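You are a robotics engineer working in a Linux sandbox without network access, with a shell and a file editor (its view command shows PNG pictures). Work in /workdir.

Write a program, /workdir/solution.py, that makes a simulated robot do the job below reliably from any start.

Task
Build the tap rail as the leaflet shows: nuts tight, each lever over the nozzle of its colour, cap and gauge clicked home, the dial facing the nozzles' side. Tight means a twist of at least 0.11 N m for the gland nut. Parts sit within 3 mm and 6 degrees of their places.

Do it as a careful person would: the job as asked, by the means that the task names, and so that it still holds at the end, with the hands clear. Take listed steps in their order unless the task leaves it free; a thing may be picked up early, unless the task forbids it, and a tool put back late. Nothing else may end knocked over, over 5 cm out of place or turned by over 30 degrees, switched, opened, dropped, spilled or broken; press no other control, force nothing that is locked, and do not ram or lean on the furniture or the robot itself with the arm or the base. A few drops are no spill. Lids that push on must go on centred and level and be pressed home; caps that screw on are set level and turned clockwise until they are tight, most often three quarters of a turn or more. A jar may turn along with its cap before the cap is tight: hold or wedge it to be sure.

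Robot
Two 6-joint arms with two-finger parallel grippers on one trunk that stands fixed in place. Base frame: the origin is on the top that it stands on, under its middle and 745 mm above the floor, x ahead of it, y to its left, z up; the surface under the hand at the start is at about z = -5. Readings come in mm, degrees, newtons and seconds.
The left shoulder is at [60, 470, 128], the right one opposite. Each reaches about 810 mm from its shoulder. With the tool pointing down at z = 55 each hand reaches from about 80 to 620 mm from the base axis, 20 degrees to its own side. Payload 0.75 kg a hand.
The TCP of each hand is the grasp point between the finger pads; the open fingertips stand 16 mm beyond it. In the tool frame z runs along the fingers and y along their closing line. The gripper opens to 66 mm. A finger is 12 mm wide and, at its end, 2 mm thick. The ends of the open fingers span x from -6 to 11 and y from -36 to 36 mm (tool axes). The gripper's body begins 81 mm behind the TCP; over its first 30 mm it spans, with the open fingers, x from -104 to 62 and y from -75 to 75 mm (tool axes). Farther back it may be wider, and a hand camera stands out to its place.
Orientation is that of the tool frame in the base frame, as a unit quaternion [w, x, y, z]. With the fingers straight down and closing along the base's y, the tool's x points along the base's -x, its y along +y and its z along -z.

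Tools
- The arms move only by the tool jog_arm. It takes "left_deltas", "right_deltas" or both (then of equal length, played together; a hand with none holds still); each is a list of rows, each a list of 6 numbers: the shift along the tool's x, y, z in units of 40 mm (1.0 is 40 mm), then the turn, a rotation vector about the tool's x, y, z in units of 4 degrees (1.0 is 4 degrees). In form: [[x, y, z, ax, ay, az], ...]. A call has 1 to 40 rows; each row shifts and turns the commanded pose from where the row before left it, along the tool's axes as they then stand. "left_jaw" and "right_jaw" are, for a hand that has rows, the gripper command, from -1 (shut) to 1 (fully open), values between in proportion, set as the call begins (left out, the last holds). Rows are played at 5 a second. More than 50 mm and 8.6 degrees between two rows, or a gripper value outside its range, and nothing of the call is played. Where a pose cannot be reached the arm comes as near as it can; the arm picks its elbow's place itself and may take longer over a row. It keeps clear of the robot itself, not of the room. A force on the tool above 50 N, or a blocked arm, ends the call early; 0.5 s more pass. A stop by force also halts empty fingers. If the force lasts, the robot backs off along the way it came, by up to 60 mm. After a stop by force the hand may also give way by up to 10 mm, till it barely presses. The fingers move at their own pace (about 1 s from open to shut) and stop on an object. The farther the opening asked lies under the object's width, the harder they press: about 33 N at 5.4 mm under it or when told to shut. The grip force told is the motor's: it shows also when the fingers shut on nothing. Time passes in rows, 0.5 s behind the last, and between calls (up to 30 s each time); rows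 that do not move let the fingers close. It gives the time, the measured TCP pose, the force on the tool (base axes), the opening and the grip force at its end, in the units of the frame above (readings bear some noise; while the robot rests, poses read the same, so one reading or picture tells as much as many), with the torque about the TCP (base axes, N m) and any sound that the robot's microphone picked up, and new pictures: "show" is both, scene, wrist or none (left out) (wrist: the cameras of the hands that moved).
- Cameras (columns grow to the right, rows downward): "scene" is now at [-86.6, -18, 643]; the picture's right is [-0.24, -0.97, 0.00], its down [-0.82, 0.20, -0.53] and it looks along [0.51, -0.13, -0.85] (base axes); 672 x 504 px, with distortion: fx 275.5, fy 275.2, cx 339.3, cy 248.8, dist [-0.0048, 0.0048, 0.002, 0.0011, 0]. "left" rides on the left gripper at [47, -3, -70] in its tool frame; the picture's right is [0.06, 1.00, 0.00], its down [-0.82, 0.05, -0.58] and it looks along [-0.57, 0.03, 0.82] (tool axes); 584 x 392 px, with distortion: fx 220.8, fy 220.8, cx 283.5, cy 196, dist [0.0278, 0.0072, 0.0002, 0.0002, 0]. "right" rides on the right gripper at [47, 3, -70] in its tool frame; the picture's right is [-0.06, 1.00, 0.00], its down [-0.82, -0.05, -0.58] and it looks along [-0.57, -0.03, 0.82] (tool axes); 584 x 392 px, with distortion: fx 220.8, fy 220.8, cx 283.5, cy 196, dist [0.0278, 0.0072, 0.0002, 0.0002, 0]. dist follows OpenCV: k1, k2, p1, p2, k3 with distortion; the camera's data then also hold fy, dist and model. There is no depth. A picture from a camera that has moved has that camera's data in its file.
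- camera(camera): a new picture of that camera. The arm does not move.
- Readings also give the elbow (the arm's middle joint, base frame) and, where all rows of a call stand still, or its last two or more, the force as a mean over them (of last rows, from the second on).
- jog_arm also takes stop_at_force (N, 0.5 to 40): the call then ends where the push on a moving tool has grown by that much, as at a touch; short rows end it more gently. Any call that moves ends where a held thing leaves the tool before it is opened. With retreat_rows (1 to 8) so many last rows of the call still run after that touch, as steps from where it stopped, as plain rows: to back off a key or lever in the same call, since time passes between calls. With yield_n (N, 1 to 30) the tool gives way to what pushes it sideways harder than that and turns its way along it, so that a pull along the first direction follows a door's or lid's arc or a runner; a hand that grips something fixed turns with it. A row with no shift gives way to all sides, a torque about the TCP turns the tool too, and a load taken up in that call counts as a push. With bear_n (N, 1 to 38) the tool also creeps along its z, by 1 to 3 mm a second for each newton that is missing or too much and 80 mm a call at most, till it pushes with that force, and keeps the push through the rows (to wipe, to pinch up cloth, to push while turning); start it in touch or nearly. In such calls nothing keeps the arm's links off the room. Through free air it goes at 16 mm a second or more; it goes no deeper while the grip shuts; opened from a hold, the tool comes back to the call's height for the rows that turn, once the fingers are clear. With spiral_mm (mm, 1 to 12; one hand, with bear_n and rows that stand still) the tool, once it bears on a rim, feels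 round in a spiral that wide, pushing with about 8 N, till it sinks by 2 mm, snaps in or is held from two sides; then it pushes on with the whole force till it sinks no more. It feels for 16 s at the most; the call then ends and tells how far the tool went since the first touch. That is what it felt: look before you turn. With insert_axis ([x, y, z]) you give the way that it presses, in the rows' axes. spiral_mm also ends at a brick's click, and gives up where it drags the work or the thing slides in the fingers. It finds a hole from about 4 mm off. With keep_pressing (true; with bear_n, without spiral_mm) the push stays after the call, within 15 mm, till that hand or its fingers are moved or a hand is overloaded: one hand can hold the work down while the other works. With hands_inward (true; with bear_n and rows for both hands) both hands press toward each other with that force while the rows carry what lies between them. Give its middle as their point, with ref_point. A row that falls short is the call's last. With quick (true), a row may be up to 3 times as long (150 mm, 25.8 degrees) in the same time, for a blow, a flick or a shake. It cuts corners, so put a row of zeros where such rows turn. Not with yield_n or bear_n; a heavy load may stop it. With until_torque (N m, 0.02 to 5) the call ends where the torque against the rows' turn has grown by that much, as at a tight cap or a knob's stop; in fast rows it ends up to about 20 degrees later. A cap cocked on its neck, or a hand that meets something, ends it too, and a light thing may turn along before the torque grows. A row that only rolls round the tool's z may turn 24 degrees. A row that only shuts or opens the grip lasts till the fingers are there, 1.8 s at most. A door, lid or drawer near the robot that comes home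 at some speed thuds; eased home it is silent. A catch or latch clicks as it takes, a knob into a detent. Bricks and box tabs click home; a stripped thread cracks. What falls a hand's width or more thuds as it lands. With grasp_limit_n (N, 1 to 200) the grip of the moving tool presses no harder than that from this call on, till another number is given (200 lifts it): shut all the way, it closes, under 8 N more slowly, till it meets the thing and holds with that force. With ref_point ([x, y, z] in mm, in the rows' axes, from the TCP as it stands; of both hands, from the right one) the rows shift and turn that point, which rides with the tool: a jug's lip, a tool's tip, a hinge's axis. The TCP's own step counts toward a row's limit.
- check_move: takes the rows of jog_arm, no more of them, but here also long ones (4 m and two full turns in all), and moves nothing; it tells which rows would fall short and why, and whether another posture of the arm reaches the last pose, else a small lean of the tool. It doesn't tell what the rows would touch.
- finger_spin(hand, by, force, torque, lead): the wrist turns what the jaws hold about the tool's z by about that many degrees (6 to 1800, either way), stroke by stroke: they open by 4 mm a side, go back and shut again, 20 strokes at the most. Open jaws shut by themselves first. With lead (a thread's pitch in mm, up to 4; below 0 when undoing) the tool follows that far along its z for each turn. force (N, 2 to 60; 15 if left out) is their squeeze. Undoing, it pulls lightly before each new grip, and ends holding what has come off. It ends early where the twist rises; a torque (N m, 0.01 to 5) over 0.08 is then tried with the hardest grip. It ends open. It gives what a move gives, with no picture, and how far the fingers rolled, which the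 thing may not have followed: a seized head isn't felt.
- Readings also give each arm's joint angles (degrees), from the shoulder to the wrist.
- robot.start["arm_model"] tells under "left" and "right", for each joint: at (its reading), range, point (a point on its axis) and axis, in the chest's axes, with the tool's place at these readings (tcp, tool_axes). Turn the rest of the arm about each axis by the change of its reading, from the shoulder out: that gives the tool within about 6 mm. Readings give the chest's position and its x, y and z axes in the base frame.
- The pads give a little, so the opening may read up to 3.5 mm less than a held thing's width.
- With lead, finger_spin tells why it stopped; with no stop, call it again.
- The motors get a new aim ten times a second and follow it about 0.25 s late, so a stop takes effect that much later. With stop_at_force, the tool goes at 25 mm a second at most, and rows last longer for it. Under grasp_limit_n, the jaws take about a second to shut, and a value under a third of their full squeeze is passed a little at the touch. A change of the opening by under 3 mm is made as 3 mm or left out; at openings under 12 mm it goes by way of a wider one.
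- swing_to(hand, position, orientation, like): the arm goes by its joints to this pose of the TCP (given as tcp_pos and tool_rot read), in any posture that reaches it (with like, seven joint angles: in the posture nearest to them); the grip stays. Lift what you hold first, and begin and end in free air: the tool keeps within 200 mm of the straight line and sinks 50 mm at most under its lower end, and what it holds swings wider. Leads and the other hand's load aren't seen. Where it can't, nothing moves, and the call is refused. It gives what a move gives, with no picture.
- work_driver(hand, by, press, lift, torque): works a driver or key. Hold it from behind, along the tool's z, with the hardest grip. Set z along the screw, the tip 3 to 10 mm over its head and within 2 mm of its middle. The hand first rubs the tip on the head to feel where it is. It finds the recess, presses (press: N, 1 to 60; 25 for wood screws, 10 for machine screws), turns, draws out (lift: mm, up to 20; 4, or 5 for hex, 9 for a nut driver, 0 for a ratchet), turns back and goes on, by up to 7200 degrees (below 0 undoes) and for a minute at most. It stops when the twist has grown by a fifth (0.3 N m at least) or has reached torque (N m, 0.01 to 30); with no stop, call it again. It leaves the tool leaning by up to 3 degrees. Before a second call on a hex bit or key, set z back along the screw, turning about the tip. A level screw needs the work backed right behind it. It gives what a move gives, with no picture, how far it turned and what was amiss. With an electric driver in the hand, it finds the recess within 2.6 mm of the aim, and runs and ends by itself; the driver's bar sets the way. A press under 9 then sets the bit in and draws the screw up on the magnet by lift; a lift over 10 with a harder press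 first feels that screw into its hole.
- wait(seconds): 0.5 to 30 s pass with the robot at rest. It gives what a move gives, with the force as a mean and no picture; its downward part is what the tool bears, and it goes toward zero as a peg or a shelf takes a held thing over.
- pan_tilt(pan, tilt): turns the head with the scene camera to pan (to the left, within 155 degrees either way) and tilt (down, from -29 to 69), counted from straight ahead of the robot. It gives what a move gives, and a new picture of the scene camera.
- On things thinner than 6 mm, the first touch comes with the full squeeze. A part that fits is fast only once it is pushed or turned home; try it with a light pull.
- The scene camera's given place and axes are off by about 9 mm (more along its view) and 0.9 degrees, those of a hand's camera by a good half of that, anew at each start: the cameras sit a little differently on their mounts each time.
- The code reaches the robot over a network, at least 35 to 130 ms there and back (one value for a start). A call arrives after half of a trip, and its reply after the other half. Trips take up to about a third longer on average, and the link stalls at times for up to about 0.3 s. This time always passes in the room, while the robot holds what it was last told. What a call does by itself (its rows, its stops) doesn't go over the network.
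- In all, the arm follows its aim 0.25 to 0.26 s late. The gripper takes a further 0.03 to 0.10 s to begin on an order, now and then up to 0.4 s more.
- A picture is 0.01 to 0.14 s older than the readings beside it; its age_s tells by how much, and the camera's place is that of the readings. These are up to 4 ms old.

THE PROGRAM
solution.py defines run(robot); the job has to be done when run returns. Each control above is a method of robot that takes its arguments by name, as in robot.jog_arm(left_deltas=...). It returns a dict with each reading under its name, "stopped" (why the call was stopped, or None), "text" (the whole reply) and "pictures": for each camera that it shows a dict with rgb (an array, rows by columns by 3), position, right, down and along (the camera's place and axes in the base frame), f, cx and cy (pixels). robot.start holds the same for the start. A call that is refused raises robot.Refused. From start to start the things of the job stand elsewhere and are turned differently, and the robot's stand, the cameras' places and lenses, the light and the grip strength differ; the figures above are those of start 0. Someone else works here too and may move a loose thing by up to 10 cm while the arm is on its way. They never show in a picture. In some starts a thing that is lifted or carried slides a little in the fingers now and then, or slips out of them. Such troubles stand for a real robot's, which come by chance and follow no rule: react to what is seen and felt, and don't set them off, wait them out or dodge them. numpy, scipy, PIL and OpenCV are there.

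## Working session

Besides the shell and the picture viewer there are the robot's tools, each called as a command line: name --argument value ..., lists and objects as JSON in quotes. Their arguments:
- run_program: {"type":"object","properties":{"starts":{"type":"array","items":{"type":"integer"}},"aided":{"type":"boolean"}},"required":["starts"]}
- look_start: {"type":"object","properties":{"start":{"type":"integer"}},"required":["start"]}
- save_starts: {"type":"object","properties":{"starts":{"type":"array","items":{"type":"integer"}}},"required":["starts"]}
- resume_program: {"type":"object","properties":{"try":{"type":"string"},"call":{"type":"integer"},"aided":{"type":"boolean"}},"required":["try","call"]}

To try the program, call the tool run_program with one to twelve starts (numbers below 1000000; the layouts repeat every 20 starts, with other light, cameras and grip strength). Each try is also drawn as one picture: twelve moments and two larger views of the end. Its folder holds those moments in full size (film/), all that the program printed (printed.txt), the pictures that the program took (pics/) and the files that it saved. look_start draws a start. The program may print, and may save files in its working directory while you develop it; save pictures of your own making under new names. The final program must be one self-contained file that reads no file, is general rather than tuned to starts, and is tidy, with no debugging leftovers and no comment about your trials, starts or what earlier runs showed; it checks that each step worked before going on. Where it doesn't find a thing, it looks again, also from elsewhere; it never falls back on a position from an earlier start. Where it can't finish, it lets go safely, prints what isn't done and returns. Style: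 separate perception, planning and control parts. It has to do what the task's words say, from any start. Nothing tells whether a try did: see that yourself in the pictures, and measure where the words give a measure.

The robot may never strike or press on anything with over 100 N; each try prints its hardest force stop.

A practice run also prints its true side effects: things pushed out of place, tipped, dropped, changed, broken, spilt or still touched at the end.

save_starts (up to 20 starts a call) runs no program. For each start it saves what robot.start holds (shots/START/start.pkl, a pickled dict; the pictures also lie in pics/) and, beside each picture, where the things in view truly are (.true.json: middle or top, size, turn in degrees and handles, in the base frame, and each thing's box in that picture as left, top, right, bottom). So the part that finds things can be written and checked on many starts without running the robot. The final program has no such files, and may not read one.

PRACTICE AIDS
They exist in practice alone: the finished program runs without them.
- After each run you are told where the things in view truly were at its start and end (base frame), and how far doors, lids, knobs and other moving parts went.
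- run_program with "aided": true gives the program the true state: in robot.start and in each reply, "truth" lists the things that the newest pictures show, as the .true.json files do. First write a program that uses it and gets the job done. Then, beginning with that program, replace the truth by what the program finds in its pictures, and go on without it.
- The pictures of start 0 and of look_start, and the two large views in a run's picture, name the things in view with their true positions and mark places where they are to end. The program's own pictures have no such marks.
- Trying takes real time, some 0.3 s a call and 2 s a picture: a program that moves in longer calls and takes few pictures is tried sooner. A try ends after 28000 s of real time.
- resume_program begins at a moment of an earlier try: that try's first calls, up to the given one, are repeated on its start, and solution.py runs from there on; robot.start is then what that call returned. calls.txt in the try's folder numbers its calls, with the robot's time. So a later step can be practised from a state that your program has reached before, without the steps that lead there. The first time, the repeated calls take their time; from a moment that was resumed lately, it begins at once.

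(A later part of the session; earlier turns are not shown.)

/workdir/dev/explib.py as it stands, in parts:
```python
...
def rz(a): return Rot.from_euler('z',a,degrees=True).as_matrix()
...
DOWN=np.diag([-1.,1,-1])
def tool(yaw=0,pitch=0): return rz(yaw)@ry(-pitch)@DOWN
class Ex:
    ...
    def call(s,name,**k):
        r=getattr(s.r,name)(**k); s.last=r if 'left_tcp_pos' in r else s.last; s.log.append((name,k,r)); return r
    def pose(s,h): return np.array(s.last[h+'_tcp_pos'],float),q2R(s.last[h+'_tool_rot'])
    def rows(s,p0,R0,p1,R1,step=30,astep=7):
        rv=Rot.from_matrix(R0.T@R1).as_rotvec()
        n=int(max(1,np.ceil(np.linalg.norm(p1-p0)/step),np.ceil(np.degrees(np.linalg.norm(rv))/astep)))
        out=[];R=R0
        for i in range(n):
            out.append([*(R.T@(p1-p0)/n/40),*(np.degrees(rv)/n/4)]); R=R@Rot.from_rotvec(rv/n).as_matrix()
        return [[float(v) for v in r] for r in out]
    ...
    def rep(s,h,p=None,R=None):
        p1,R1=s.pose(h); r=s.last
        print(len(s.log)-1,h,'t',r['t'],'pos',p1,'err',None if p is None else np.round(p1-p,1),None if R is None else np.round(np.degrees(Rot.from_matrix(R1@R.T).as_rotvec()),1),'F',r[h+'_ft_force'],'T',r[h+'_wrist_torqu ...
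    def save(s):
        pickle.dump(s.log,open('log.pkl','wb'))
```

View /workdir/v/a.png

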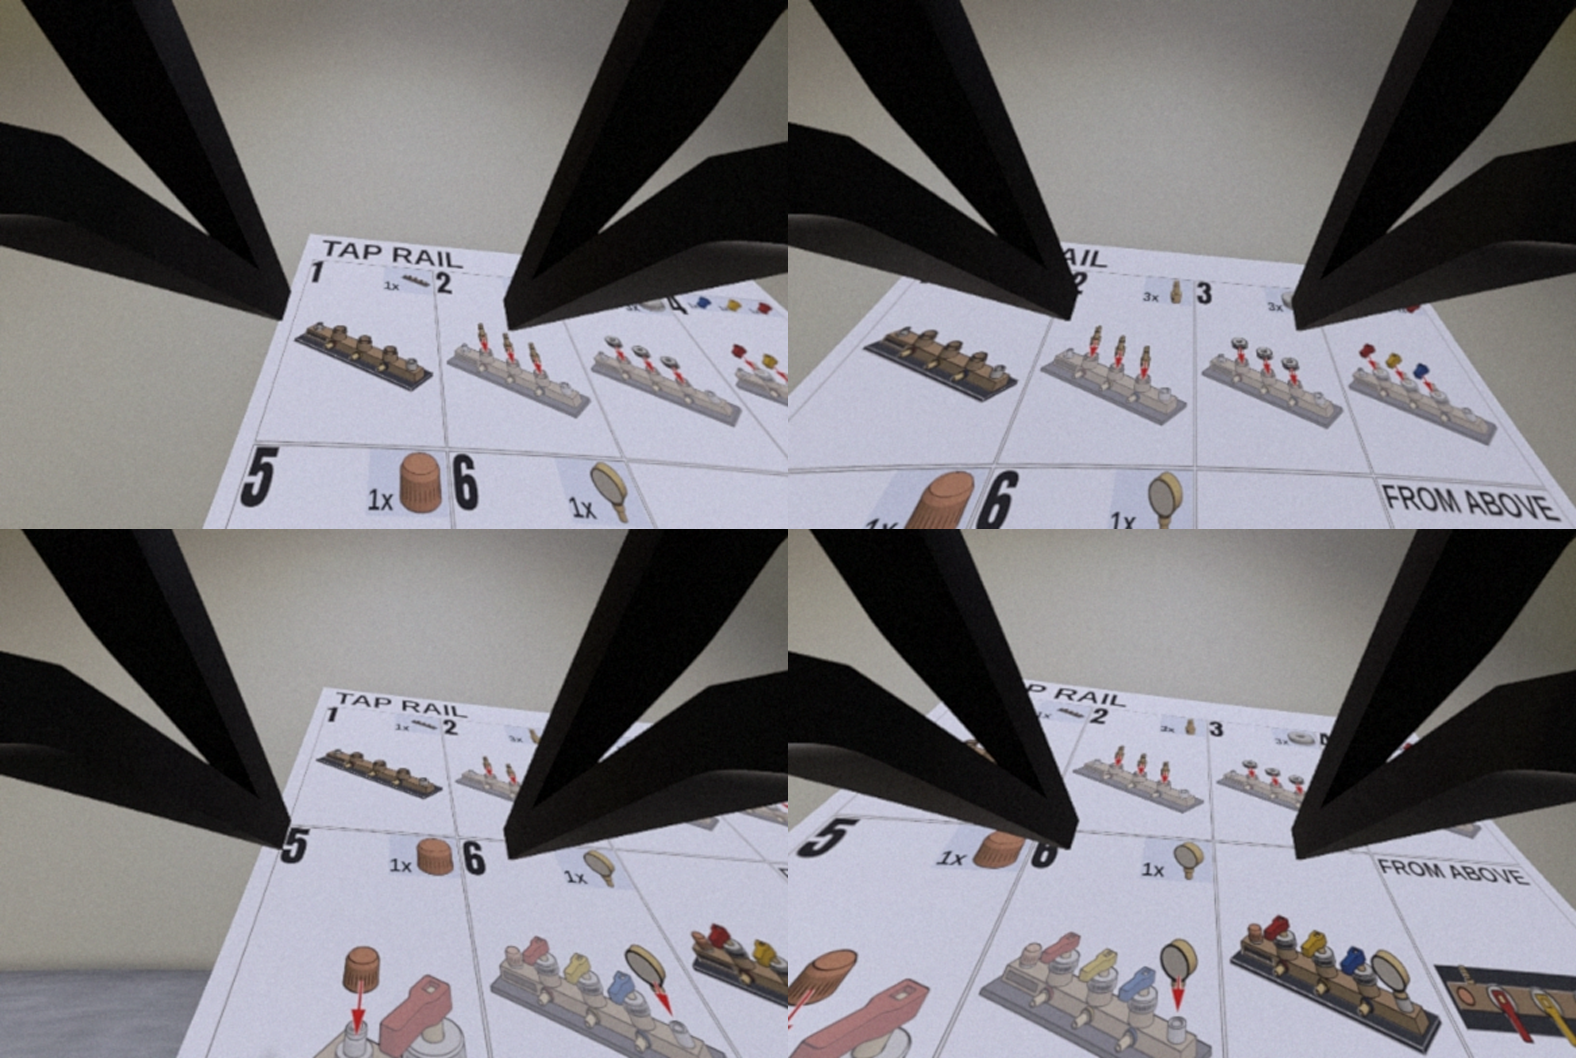

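View /workdir/v/b.png

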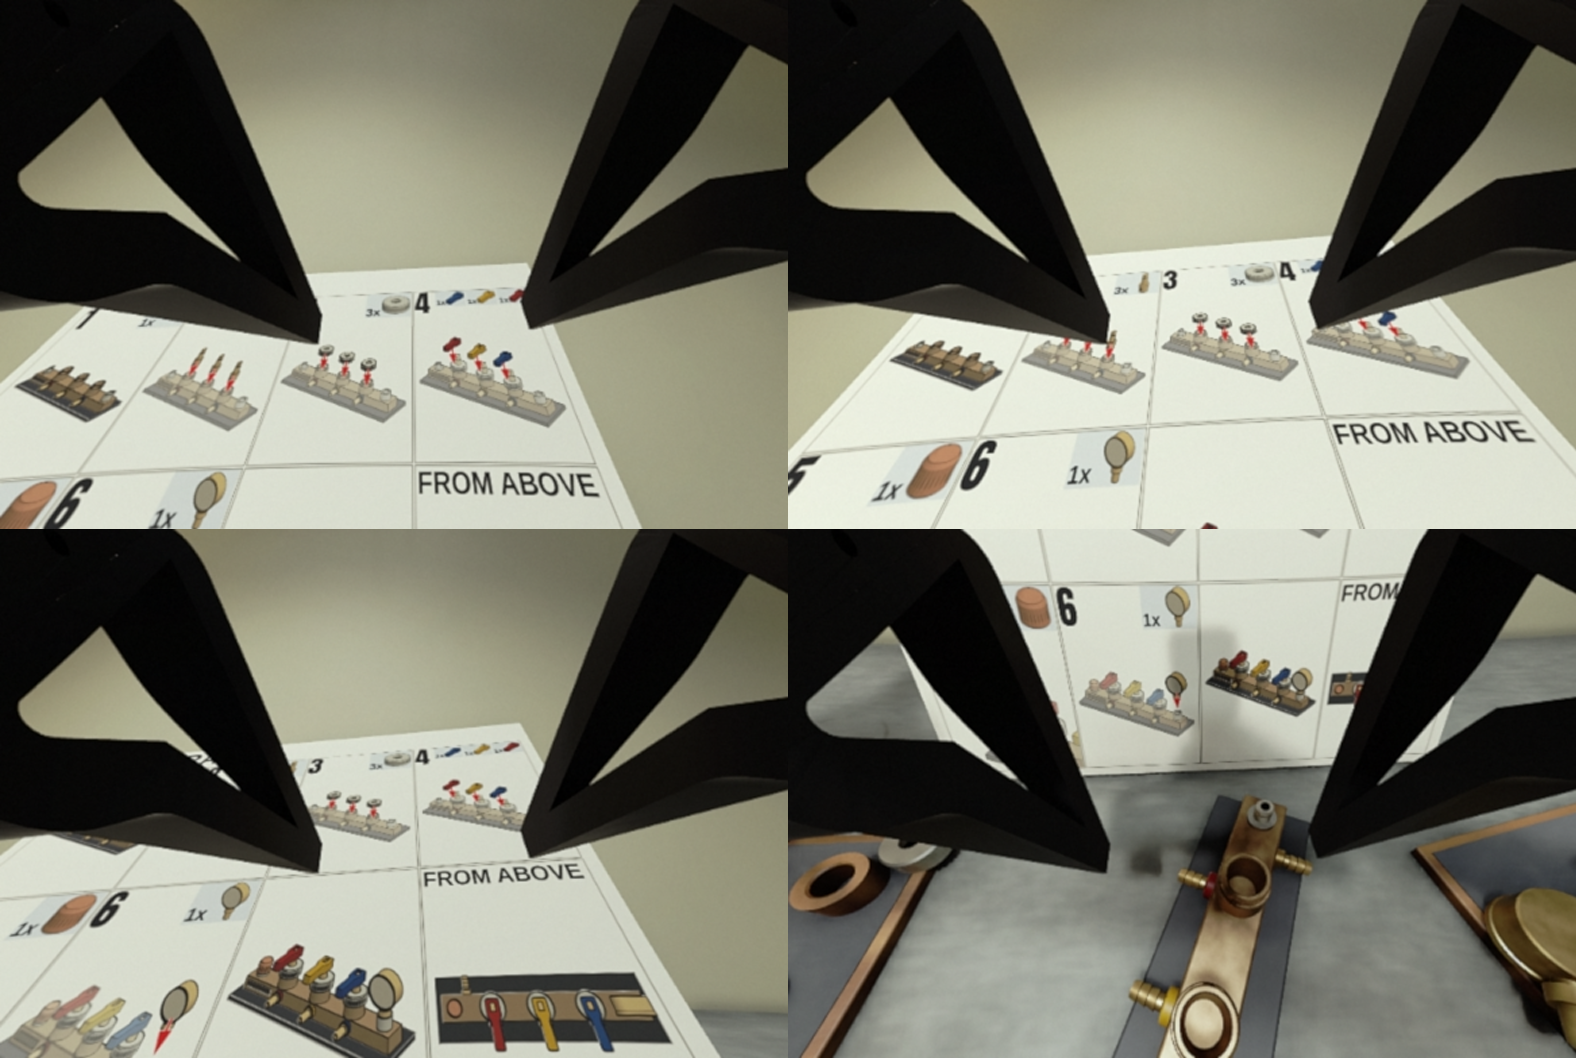

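```bash
cd /workdir && cat >> dev/explib.py <<'EOF'
class Ex2(Ex):
    def __init__(s,robot):
        super().__init__(robot); s.c={h:s.pose(h) for h in('left','right')}
    def path(s,h,poses,jaw=None,show=None,still=0,step=30,astep=7,**k):
        p0,R0=s.c[h]; rows=[]
        for p,R in poses:
            p=np.array(p,float); rows+=s.rows(p0,R0,p,R,step,astep); p0,R0=p,R
        rows+=[[0]*6]*still
        while len(rows)>40:
            s.call('jog_arm',**{h+'_deltas':rows[:40]}); rows=rows[40:]
        kw={h+'_deltas':rows}
        if jaw is not None: kw[h+'_jaw']=jaw
        if show: kw['show']=show
        r=s.call('jog_arm',**kw,**k); s.c[h]=(p0,R0); s.log[-1][1]['cmd']=(h,p0,R0); s.rep(h,p0,R0); return r
    def go(s,h,p,R,still=2,**k): return s.path(h,[(p,R)],still=still,**k)
    def look(s,h,pt,dist,yaw,pitch,up=18,**k):
        R=tool(yaw,pitch); a=np.radians(35-up)
        d=R@np.array([-np.sin(a),0,np.cos(a)])
        p=np.array(pt)-d*dist-R@np.array([47,0,-70.])
        print('look',np.round(p))
        return s.go(h,p,R,show='wrist',**k)
EOF
cat > dev/e2.py <<'EOF'
def run(robot):
    e=Ex2(robot)
    try:
        e.go('left',[250,400,280],DOWN)
        h='right'; P=np.array([280,-60,130.])
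        e.go(h,P,DOWN)
        for ax in range(3):
            for v in (2,4,6,8,10,12,10,8,6,4,2,0,-2,-4,-2,0):
                d=np.zeros(3); d[ax]=v; e.go(h,P+d,DOWN,still=0)
        for ax in (rx,ry,rz):
            for v in (1,2,3,2,1,0,-1,0):
                e.go(h,P,ax(v)@DOWN,still=0)
        C=np.array([255,-63,25.]); u=rz(158)[:,0]
        for off,dist,yaw,pitch in [(0,230,68,0),(-90,180,68,0),(90,180,68,0),(0,150,68,-15),(-110,150,68,15),(0,160,68,35),(110,150,68,15),
                                   (-100,170,-22,10),(0,170,-22,10),(100,170,-22,10),(0,230,-112,0),(-100,160,-112,0),(0,160,-112,10),(100,160,-112,0)]:
            if yaw==-112 and off==0 and dist==230: e.go(h,[280,-100,200],tool(-60))
            e.look(h,C+u*off,dist,yaw,pitch)
        e.go(h,[280,-250,200],tool(0))
        for pt,dist,yaw,pitch in [([290,-350,10],300,0,0),([282,-255,16],150,0,0),([282,-255,16],150,70,30),([303,-324,12],140,0,0),([303,-324,12],140,80,20),([239,-352,12],140,0,-10),([336,-438,11],150,0,10)]:
            e.look(h,pt,dist,yaw,pitch)
        e.go(h,[250,-400,280],DOWN)
        h='left'
        for pt,dist,yaw,pitch in [([280,230,10],330,0,0),([187,124,32],160,-40,0),([187,124,32],170,-60,40),([265,168,12],150,-30,0),([265,168,12],170,-50,35),([198,294,15],150,-30,0),([369,226,32],170,-20,20),([358,332,22],170,0,30)]:
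            e.look(h,pt,dist,yaw,pitch)
    finally:
        e.save()
EOF
cat dev/explib.py dev/e2.py > solution.py
```

```text
(no output)
```

run_program --starts '[0]' --aided true

```text
start 0: the program ran to its end; ended at 134 s after 106 calls; force stops 0; side effects: none; picture: runs/004_start0/film.png
truly, at the start (base frame, mm): tap rail middle [255.0, -63.0, 22.0], turned 158.0 degrees; taper plug middle [369.0, 226.0, 32.0], turned 14.0 degrees; red tap lever middle [239.0, -352.0, 12.0], turned 134.0 degrees; taper plug middle [187.0, 124.0, 32.0], turned -41.0 degrees; yellow tap lever middle [336.0, -438.0, 11.0], turned 45.0 degrees; taper plug middle [358.0, 332.0, 22.0], turned -125.0 degrees; blue tap lever middle [303.0, -324.0, 12.0], turned -6.0 degrees; gland nut middle [357.0, 129.0, 12.0], turned 130.0 degrees; gland nut middle [246.0, 317.0, 12.0], turned -12.0 degrees; gland nut middle [265.0, 168.0, 12.0], turned -83.0 degrees; blanking cap middle [198.0, 294.0, 15.0], turned 74.0 degrees; pressure gauge middle [282.0, -255.0, 16.0], turned 65.0 degrees; tap rail parts board middle [260.0, 221.0, 8.0], turned -89.0 degrees; tap rail leaflet middle [528.0, -64.0, 127.0], turned -87.0 degrees; tap rail parts board middle [274.0, -347.0, 7.0], turned -75.0 degrees
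truly, at the end (base frame, mm): tap rail middle [255.0, -63.0, 22.0], turned 158.0 degrees; taper plug middle [369.0, 226.0, 32.0], turned 14.0 degrees; red tap lever middle [239.0, -352.0, 12.0], turned 134.0 degrees; taper plug middle [187.0, 124.0, 32.0], turned -41.0 degrees; yellow tap lever middle [336.0, -438.0, 11.0], turned 45.0 degrees; taper plug middle [358.0, 332.0, 22.0], turned -125.0 degrees; blue tap lever middle [303.0, -324.0, 12.0], turned -6.0 degrees; gland nut middle [357.0, 129.0, 12.0], turned 130.0 degrees; gland nut middle [246.0, 317.0, 12.0], turned -12.0 degrees; gland nut middle [265.0, 168.0, 12.0], turned -83.0 degrees; blanking cap middle [198.0, 294.0, 15.0], turned 74.0 degrees; pressure gauge middle [282.0, -255.0, 16.0], turned 65.0 degrees; tap rail parts board middle [260.0, 221.0, 8.0], turned -89.0 degrees; tap rail parts board middle [274.0, -347.0, 7.0], turned -75.0 degrees; tap rail leaflet middle [528.0, -64.0, 127.0], turned -87.0 degrees
10.3, 0.0, 100.5, -5.9, 75.9, 22.4] None
look [ 300. -340.   74.]
95 right t 108.5 pos [ 404.9 -360.7  106. ] err [104.7 -20.8  31.9] [-8.2  3.8  1.7] F [5.3, 1.7, -1.0] T [-0.07, -0.17, -0.01] w 66.0 0.0 J [11.3, 3.9, 0.0, 110.0, 12.6, 65.0, -75.3] None
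look [ 256. -352.   74.]
96 right t 112.0 pos [ 356.7 -374.5  112.9] err [100.6 -22.5  39. ] [-7.9  3.5  2.1] F [-5.8, -2.5, -1.6] T [0.01, -0.16, 0.05] w 66.0 0.1 J [19.8, 5.4, 0.0, 107.3, -3.1, 82.7, 19.3] None
look [ 326. -438.   84.]
97 right t 113.8 pos [ 431.7 -455.2  124.9] err [105.4 -17.2  41. ] [-7.5  4.9  1.6] F [4.8, 0.0, -1.4] T [0.01, 0.13, -0.04] w 66.0 0.1 J [6.4, 2.8, 0.0, 107.2, -8.5, 66.0, 7.3] None
98 right t 116.3 pos [ 366.1 -395.4  323.9] err [116.1   4.6  43.9] [-7.9  3.6  2.1] F [-5.5, -2.4, -4.9] T [0.05, -0.15, 0.02] w 66.0 0.0 J [17.8, -2.1, 0.0, 74.4, -7.0, 113.3, 13.2] None
look [231. 230. 256.]
99 left t 118.5 pos [228.5 234.8 255.5] err [-2.   4.8 -0.1] [-0.1  0.   0. ] F [-1.9, 4.4, -2.1] T [0.11, 0.19, -0.03] w 66.0 0.1 J [54.3, -13.2, 0.0, 99.0, 0.1, 94.1, 54.3] None
look [187. 124. 115.]
100 left t 120.8 pos [187.4 122.8 120.2] err [ 0.2 -1.1  5.2] [-0.9 -0.7  0.4] F [-0.5, -0.3, 2.5] T [0.2, 0.0, -0.01] w 66.0 0.0 J [70.1, 4.7, 0.0, 105.2, -0.4, 69.0, 30.6] None
look [156. 177. 101.]
101 left t 123.2 pos [159.3 176.2 100.3] err [ 3.1 -1.1 -0.9] [-0.  -0.7  0.5] F [1.4, -4.9, 0.2] T [0.16, -0.01, 0.11] w 66.0 0.0 J [80.0, -21.9, 0.0, 147.9, -41.8, 20.7, 55.4] None
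look [268. 166.  85.]
102 left t 125.8 pos [267.2 168.4  85. ] err [-0.5  2.  -0.4] [-0.5 -0.6 -0.2] F [-2.5, 4.2, -2.3] T [-0.14, -0.13, -0.04] w 66.0 0.0 J [55.6, 6.9, 0.0, 109.7, -0.1, 62.6, 25.4] None
look [229. 210.  86.]
103 left t 127.9 pos [232.6 210.2  85.6] err [ 3.2 -0.2 -0.7] [-0.1 -0.2  0.4] F [3.1, -4.4, -0.7] T [0.14, 0.08, 0.02] w 66.0 0.0 J [60.5, -18.7, 0.0, 146.1, -20.0, 19.0, 27.9] None
look [201. 292.  88.]
104 left t 130.1 pos [200.2 293.3  89.4] err [-0.5  0.9  1. ] [-0.8 -0.4 -0.2] F [-2.6, 2.7, -0.9] T [-0.13, -0.18, -0.04] w 66.0 0.1 J [51.4, -19.0, 0.0, 137.3, 0.2, 60.9, 21.1] None
look [337. 238. 118.]
105 left t 132.0 pos [333.4 239.6 117.9] err [-3.5  1.9 -0.2] [-0.   0.4 -0.1] F [-3.0, 2.6, -0.2] T [0.1, 0.15, 0.03] w 66.0 0.0 J [44.5, -6.9, 0.0, 121.9, -10.6, 47.3, 30.3] None
look [309. 332. 101.]
106 left t 133.8 pos [309.7 329.6 101.4] err [ 0.3 -2.4  0.6] [-0.9  0.1  0.2] F [3.9, -3.4, 0.0] T [-0.07, -0.01, -0.01] w 66.0 0.1 J [42.6, -21.2, 0.0, 142.3, -30.9, 39.9, 63.7] None
```

```bash
cd /workdir; python3 -c "
import pickle,numpy as np
from scipy.spatial.transform import Rotation as Rot
np.set_printoptions(suppress=True,linewidth=200,precision=1)
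L=pickle.load(open('runs/004_start0/log.pkl','rb'))
for i,(n,k,r) in enumerate(L):
    if i<2 or i>96: continue
    h,p,R=k['cmd']; q=r[h+'_tool_rot']; R1=Rot.from_quat([*q[1:],q[0]]).as_matrix()
    print(i,p,np.array(r[h+'_tcp_pos']),np.degrees(Rot.from_matrix(R1@R.T).as_rotvec()),np.array(r[h+'_joint angles'])[[0,1,3,4,5,6]],r['stopped'] or '')
"; python3 -c "
import pickle
L=pickle.load(open('/workdir/runs/004_start0/log.pkl','rb'))
for i in range(75,97):
    t=[l for l in L[i][2]['text'].split('\n') if not l.startswith(('left','right_','chest','head','t:','right joints'))]
    if t: print(i,t)
" | cut -c1-600
```

```text
2 [280. -60. 130.] [280.7 -64.6 128.2] [-0.5 -0.1  0. ] [61.6 22.1 78.6 -0.3 79.7 61.6] 
3 [282. -60. 130.] [281.3 -63.2 128.3] [-0.3 -0.2  0. ] [61.6 22.3 78.3 -0.3 79.6 61.6] 
4 [284. -60. 130.] [283.5 -61.8 129.2] [-0.2 -0.2 -0.1] [61.4 22.6 77.5 -0.3 79.9 61.5] 
5 [286. -60. 130.] [285.2 -61.2 129.3] [-0.2 -0.2  0. ] [61.3 22.9 77.2 -0.3 80.  61.3] 
6 [288. -60. 130.] [287.8 -60.9 128.9] [-0.2 -0.2  0. ] [61.  23.2 76.7 -0.3 80.2 61. ] 
7 [290. -60. 130.] [289.5 -61.2 128.9] [-0.2 -0.2  0. ] [60.8 23.3 76.5 -0.3 80.2 60.8] 
8 [292. -60. 130.] [291.2 -60.7 129.7] [-0.2 -0.2  0. ] [60.7 23.6 75.9 -0.3 80.6 60.6] 
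9 [290. -60. 130.] [291.9 -60.8 129.5] [-0.2 -0.2  0. ] [60.6 23.7 75.9 -0.3 80.6 60.6] 
10 [288. -60. 130.] [290.2 -59.8 129.5] [-0.3 -0.2  0.1] [60.8 23.7 75.9 -0.3 80.6 60.7] 
11 [286. -60. 130.] [288.5 -59.4 128.5] [-0.3 -0.2  0.1] [61.  23.7 76.1 -0.3 80.5 60.9] 
12 [284. -60. 130.] [286.9 -59.8 126.4] [-0.6 -0.1  0.1] [61.2 23.7 76.5 -0.3 80.3 61.1] 
13 [282. -60. 130.] [285.1 -59.4 126. ] [-0.6  0.   0. ] [61.4 23.7 76.6 -0.3 80.3 61.4] 
14 [280. -60. 130.] [283.  -58.6 125.1] [-0.7  0.   0. ] [61.7 23.7 76.7 -0.3 80.3 61.7] 
15 [278. -60. 130.] [281.5 -59.3 123.8] [-0.9  0.1  0. ] [61.8 23.7 77.  -0.3 80.3 61.8] 
16 [276. -60. 130.] [278.  -58.6 122.3] [-1.1  0.2  0.1] [62.2 23.6 77.3 -0.3 80.1 62.1] 
17 [278. -60. 130.] [277.9 -58.7 122.1] [-1.1  0.2  0. ] [62.2 23.6 77.4 -0.3 80.1 62.1] 
18 [280. -60. 130.] [280.  -59.9 121.8] [-1.1  0.2 -0.1] [61.9 23.6 77.4 -0.3 80.1 62. ] 
19 [280. -58. 130.] [280.  -59.9 121.8] [-1.1  0.2 -0.1] [61.9 23.6 77.4 -0.3 80.1 62. ] 
20 [280. -56. 130.] [280.7 -58.8 123.5] [-0.9  0.1 -0.1] [61.9 23.6 77.1 -0.3 80.2 62. ] 
21 [280. -54. 130.] [281.2 -56.6 127.7] [-0.6 -0.1  0. ] [62.  23.6 76.2 -0.3 80.6 62. ] 
22 [280. -52. 130.] [280.8 -54.3 130.3] [-0.3 -0.2  0. ] [62.2 23.7 75.7 -0.3 80.8 62.1] 
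23 [280. -50. 130.] [281.4 -51.9 130.1] [-0.2 -0.2  0. ] [62.2 24.2 75.  -0.3 81.  62.2] 
24 [280. -48. 130.] [281.  -50.2 129.8] [-0.3 -0.2  0. ] [62.4 24.5 74.5 -0.3 81.2 62.4] 
25 [280. -50. 130.] [280.7 -50.  129.8] [-0.3 -0.2  0.1] [62.4 24.5 74.5 -0.3 81.2 62.4] 
26 [280. -52. 130.] [280.5 -50.4 129.1] [-0.3 -0.2  0.1] [62.4 24.5 74.6 -0.3 81.1 62.4] 
27 [280. -54. 130.] [280.1 -52.4 126.2] [-0.7  0.   0. ] [62.3 24.5 75.2 -0.3 80.9 62.3] 
28 [280. -56. 130.] [279.4 -54.5 121.9] [-1.1  0.2  0. ] [62.3 24.5 76.  -0.3 80.5 62.3] 
29 [280. -58. 130.] [279.2 -56.3 121.8] [-1.1  0.3  0. ] [62.2 24.2 76.5 -0.3 80.5 62.2] 
30 [280. -60. 130.] [280.  -58.9 121.3] [-1.1  0.3 -0.1] [62.  23.9 77.1 -0.3 80.1 62. ] 
31 [280. -62. 130.] [279.9 -60.7 121.8] [-1.1  0.3 -0.1] [61.9 23.5 77.6 -0.3 80.  61.9] 
32 [280. -64. 130.] [279.7 -62.9 121.1] [-1.1  0.3 -0.1] [61.8 23.1 78.3 -0.3 79.7 61.9] 
33 [280. -62. 130.] [279.6 -63.  121.1] [-1.1  0.3 -0.1] [61.8 23.1 78.3 -0.3 79.7 61.9] 
34 [280. -60. 130.] [279.9 -62.1 122.5] [-1.   0.2 -0.1] [61.8 23.1 78.1 -0.3 79.8 61.9] 
35 [280. -60. 132.] [280.1 -61.8 123.7] [-1.   0.2 -0.1] [61.8 23.1 77.8 -0.3 80.  61.9] 
36 [280. -60. 134.] [280.2 -61.7 125.4] [-1.1  0.2 -0.1] [61.8 23.1 77.5 -0.3 80.4 61.9] 
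37 [280. -60. 136.] [280.2 -61.5 127.2] [-1.1  0.3 -0.1] [61.8 23.1 77.2 -0.3 80.8 61.9] 
38 [280. -60. 138.] [279.9 -62.3 128.1] [-1.3  0.3 -0.1] [61.8 23.1 77.  -0.3 81.2 61.9] 
39 [280. -60. 140.] [280.2 -61.3 131.3] [-1.3  0.3 -0.1] [61.8 23.1 76.4 -0.3 81.7 61.9] 
40 [280. -60. 142.] [280.2 -61.7 131.7] [-1.3  0.3 -0.1] [61.8 23.1 76.2 -0.3 82.  61.9] 
41 [280. -60. 140.] [280.4 -61.5 131.7] [-1.1  0.3 -0.1] [61.8 23.1 76.2 -0.3 81.9 61.9] 
42 [280. -60. 138.] [280.8 -60.5 131.9] [-1.   0.2 -0.1] [61.8 23.1 76.2 -0.3 81.6 61.9] 
43 [280. -60. 136.] [281.4 -59.6 131.8] [-0.7  0.  -0.1] [61.8 23.1 76.3 -0.3 81.3 61.9] 
44 [280. -60. 134.] [281.2 -59.5 130.1] [-0.6  0.  -0.1] [61.8 23.1 76.6 -0.3 80.9 61.9] 
45 [280. -60. 132.] [281.5 -59.4 128.3] [-0.5 -0.1 -0.1] [61.8 23.1 76.9 -0.3 80.4 61.9] 
46 [280. -60. 130.] [281.5 -59.2 127.9] [-0.5 -0.1 -0.1] [61.8 23.1 77.  -0.3 80.2 61.9] 
47 [280. -60. 128.] [281.5 -59.3 126.5] [-0.3 -0.1 -0.1] [61.8 23.1 77.3 -0.3 79.9 61.9] 
48 [280. -60. 126.] [281.4 -59.3 125.3] [-0.3 -0.2 -0.1] [61.8 23.1 77.5 -0.3 79.6 61.9] 
49 [280. -60. 128.] [281.4 -59.3 125.2] [-0.3 -0.2 -0.1] [61.8 23.1 77.5 -0.3 79.6 61.9] 
50 [280. -60. 130.] [280.7 -60.1 125.4] [-0.6  0.  -0.1] [61.8 23.1 77.5 -0.3 79.9 61.9] 
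51 [280. -60. 130.] [281.6 -58.8 123.2] [-1.1 -0.3 -0.1] [61.8 23.1 77.9 -0.3 79.  61.9] 
52 [280. -60. 130.] [280.9 -58.8 122. ] [-1.7  0.  -0.1] [61.7 22.9 78.6  0.2 78.2 61.7] 
53 [280. -60. 130.] [280.8 -59.1 121.8] [-1.2  0.1 -0.1] [61.3 22.  80.   1.  76.5 61.2] 
54 [280. -60. 130.] [279.7 -61.7 122.6] [-1.   0.5 -0.1] [61.3 22.  79.8  0.9 77.4 61.2] 
55 [280. -60. 130.] [280.4 -62.2 126.8] [-0.5 -0.2 -0.1] [61.6 22.  79.   0.  78.5 61.7] 
56 [280. -60. 130.] [280.6 -61.7 130. ] [ 0.  -0.3 -0.2] [61.7 22.2 78.1 -0.2 79.6 61.9] 
57 [280. -60. 130.] [281.6 -62.4 129.7] [-0.1 -0.2 -0.2] [61.7 22.9 77.  -0.6 81.  62. ] 
58 [280. -60. 130.] [281.6 -59.9 129.6] [-0.6 -0.3 -0.2] [61.9 23.  76.9 -0.6 80.5 62.1] 
59 [280. -60. 130.] [281.  -58.8 128.7] [-0.1 -0.8 -0.3] [61.7 23.  77.   0.2 80.2 61.9] 
60 [280. -60. 130.] [280.  -61.1 129.7] [-0.3 -0.4 -0.1] [61.2 23.1 76.7  1.2 81.3 61.1] 
61 [280. -60. 130.] [279.4 -61.1 129.2] [-0.2 -0.8 -0.1] [61.  23.2 76.7  1.9 81.4 60.8] 
62 [280. -60. 130.] [279.6 -61.3 129.2] [-0.3  0.1 -0.1] [61.  23.2 76.7  1.8 81.4 60.8] 
63 [280. -60. 130.] [281.2 -60.  128.9] [-0.2  0.1 -0.1] [61.3 23.2 76.7  0.9 80.8 61.2] 
64 [280. -60. 130.] [281.8 -59.2 126.6] [-0.5  0.  -0.1] [61.7 23.2 77.1 -0.2 80.  61.8] 
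65 [280. -60. 130.] [281.5 -59.5 124.7] [-0.8  0.1 -0.1] [62.1 23.2 77.6 -1.1 79.5 62.4] 
66 [280. -60. 130.] [280.2 -60.  124.4] [-0.8 -0.1 -0.1] [61.9 23.2 77.6 -0.4 79.9 62.1] 
67 [280. -60. 130.] [280.1 -60.3 124.4] [-0.9 -0.1 -0.3] [61.9 23.2 77.6 -0.4 80.  61.3] 
68 [280. -60. 130.] [280.1 -60.3 124.4] [-0.9 -0.  -0.2] [61.9 23.2 77.6 -0.4 80.  60.1] 
69 [280. -60. 130.] [280.1 -60.3 124.4] [-0.9 -0.  -0.3] [61.9 23.2 77.6 -0.4 80.  59.3] 
70 [280. -60. 130.] [280.  -60.4 124.4] [-0.9 -0.   0.3] [61.9 23.2 77.6 -0.4 80.  59.6] 
71 [280. -60. 130.] [280.1 -60.6 124.6] [-1.  -0.   0.6] [61.9 23.2 77.6 -0.4 80.1 60.3] 
72 [280. -60. 130.] [280.3 -60.2 124.8] [-0.9 -0.1  0.2] [61.9 23.2 77.5 -0.4 80.  61.7] 
73 [280. -60. 130.] [280.3 -60.3 124.8] [-0.9  0.   0.4] [61.9 23.2 77.5 -0.4 80.1 62.5] 
74 [280. -60. 130.] [280.2 -60.4 124.8] [-0.9  0.  -0.3] [61.9 23.2 77.5 -0.4 80.1 62.2] 
75 [247.4 -81.8 175. ] [250.6 -79.9 168.1] [-0.7 -0.2 -0.3] [64.2 15.6 80.7 -0.5 84.3 -3.4] 
76 [ 336.3 -101.9  127.1] [ 335.4 -104.6  128.4] [-0.5 -0.2 -0.2] [ 53.2  21.3  79.9  -0.5  79.2 -14.6] 
77 [169.4 -34.5 127.1] [169.9 -36.9 119. ] [-1.2 -0.5  0.1] [76.1 20.  83.6 -0.7 77.4  8.1] 
78 [263.3 -42.6  95.1] [264.1 -42.2  93.3] [-0.3 -0.6 -0.1] [65.  37.3 61.2 -1.3 96.6 -2.8] 
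79 [ 351.  -119.    96.8] [ 351.3 -119.6   89.5] [-1.   0.2 -0.1] [ 48.3  14.9  98.6   5.5  53.4 -22.3] 
80 [ 237.2 -107.    93.1] [ 240.6 -106.9   88.4] [-0.8  0.   0.2] [ 61.9  -1.7 127.6   9.8  20.2 -14.6] 
81 [147.  -36.6  96.8] [149.4 -39.9  95. ] [-0.3 -0.7 -0.1] [ 80.   11.  103.2  -5.   51.4  14.6] 
82 [330.3 -93.4 115.7] [330.5 -93.8 117.5] [-0.1 -0.4  0.2] [ 58.7  21.3  82.5 -10.6  74.7  83.1] 
83 [237.6 -56.  115.7] [240.1 -54.7 112. ] [-0.6 -0.2  0.3] [ 71.1  21.4  83.5 -10.7  76.3  95.4] 
84 [144.9 -18.5 115.7] [147.6 -20.2 112.7] [-0.3 -0.8  0.3] [ 83.5  23.7  79.8 -10.6  79.5 107.4] 
85 [ 280. -100.  200.] [283.5 -97.6 188.9] [-1.4  0.3  0.1] [ 59.2  15.9  76.3  -0.4  89.2 119.1] 
86 [262.6 -44.2 175. ] [264.7 -46.9 174.2] [-0.4 -0.2  1.4] [ 64.3  22.8  68.7  -0.4  88.8 174.9] 
87 [ 347.6 -100.7  108. ] [350.  -99.8 113.1] [ 0.1 -0.3  1.1] [ 52.   24.   78.6  -0.2  77.1 162.9] 
88 [260.3 -49.8 106.8] [262.  -52.8 109.7] [-0.2 -0.4  1.7] [ 64.7  30.2  69.6  -1.2  90.1 175.1] 
89 [162.2 -25.7 108. ] [258.4 -50.  108.1] [-9.   3.3  1.7] [ 65.1  30.2  69.9  -0.9  89.5 175.4] 
90 [ 280. -250.  200.] [ 385.4 -254.   212.1] [-8.8  4.8  1.8] [35.9 12.3 77.7 -4.5 99.1 33.6] 
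91 [ 249.3 -350.   226.9] [ 363.1 -346.4  260.8] [-7.9  3.9  1.7] [ 25.6  -1.4  85.9  -5.8 102.4  22.8] 
92 [ 285.1 -255.    89.4] [ 389.1 -275.8  118.3] [-7.9  3.1  1.8] [33.1 12.  96.2 -5.1 78.8 32.6] 
93 [ 270.4 -286.9   81.2] [ 372.2 -308.3  107.4] [-8.5  4.   1.8] [ 17.7  -3.5 120.7  21.7  53.2 -65.6] 
94 [ 309.1 -324.    75.9] [ 408.3 -343.9  108.3] [-7.8  4.   2.4] [ 23.   10.3 100.5  -5.9  75.9  22.4] 
95 [ 300.2 -339.9   74.1] [ 404.9 -360.7  106. ] [-8.2  3.8  1.7] [ 11.3   3.9 110.   12.6  65.  -75.3] 
96 [ 256.1 -352.    73.9] [ 356.7 -374.5  112.9] [-7.9  3.5  2.1] [ 19.8   5.4 107.3  -3.1  82.7  19.3] 
89 ['right hand out of reach, approached as far as the arm can: row 1 (row 1: joint 6 at its end (1 is at the shoulder); short by 19.0 mm and 2.0 degrees)']
```

```bash
cd /workdir; cat > dev/viewlog.py <<'EOF'
import cv2,pickle,numpy as np,sys
def sheet(ims,path,cols=2,scale=1.0,crop=None):
    out=[]
    for name,im in ims:
        im=np.ascontiguousarray(im[:,:,::-1])
        if crop: im=im[crop[1]:crop[3],crop[0]:crop[2]]
        im=cv2.resize(im,None,fx=scale,fy=scale,interpolation=cv2.INTER_CUBIC)
        cv2.putText(im,str(name),(5,20),0,0.6,(0,255,255),2); out.append(im)
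    H=max(o.shape[0] for o in out);W=max(o.shape[1] for o in out)
    out=[cv2.copyMakeBorder(o,0,H-o.shape[0],0,W-o.shape[1],0) for o in out]
    while len(out)%cols: out.append(out[0]*0)
    cv2.imwrite(path,np.vstack([np.hstack(out[i:i+cols]) for i in range(0,len(out),cols)]))
if __name__=='__main__':
    L=pickle.load(open(sys.argv[1],'rb'))
    idx=eval(sys.argv[2]); ims=[(i,p['rgb']) for i in idx for c,p in L[i][2].get('pictures',{}).items()]
    sheet(ims,sys.argv[3],int(sys.argv[4]),float(sys.argv[5]),eval(sys.argv[6]) if len(sys.argv)>6 else None)
EOF
python3 dev/viewlog.py runs/004_start0/log.pkl "[75,76,77,78,79,80,81,82,83,84,86,87]" v/a.png 2 1.35 "(0,0,584,230)"; python3 dev/viewlog.py runs/004_start0/log.pkl "range(99,107)" v/b.png 2 1.35 "(0,0,584,280)"
```

```text
(no output)
```

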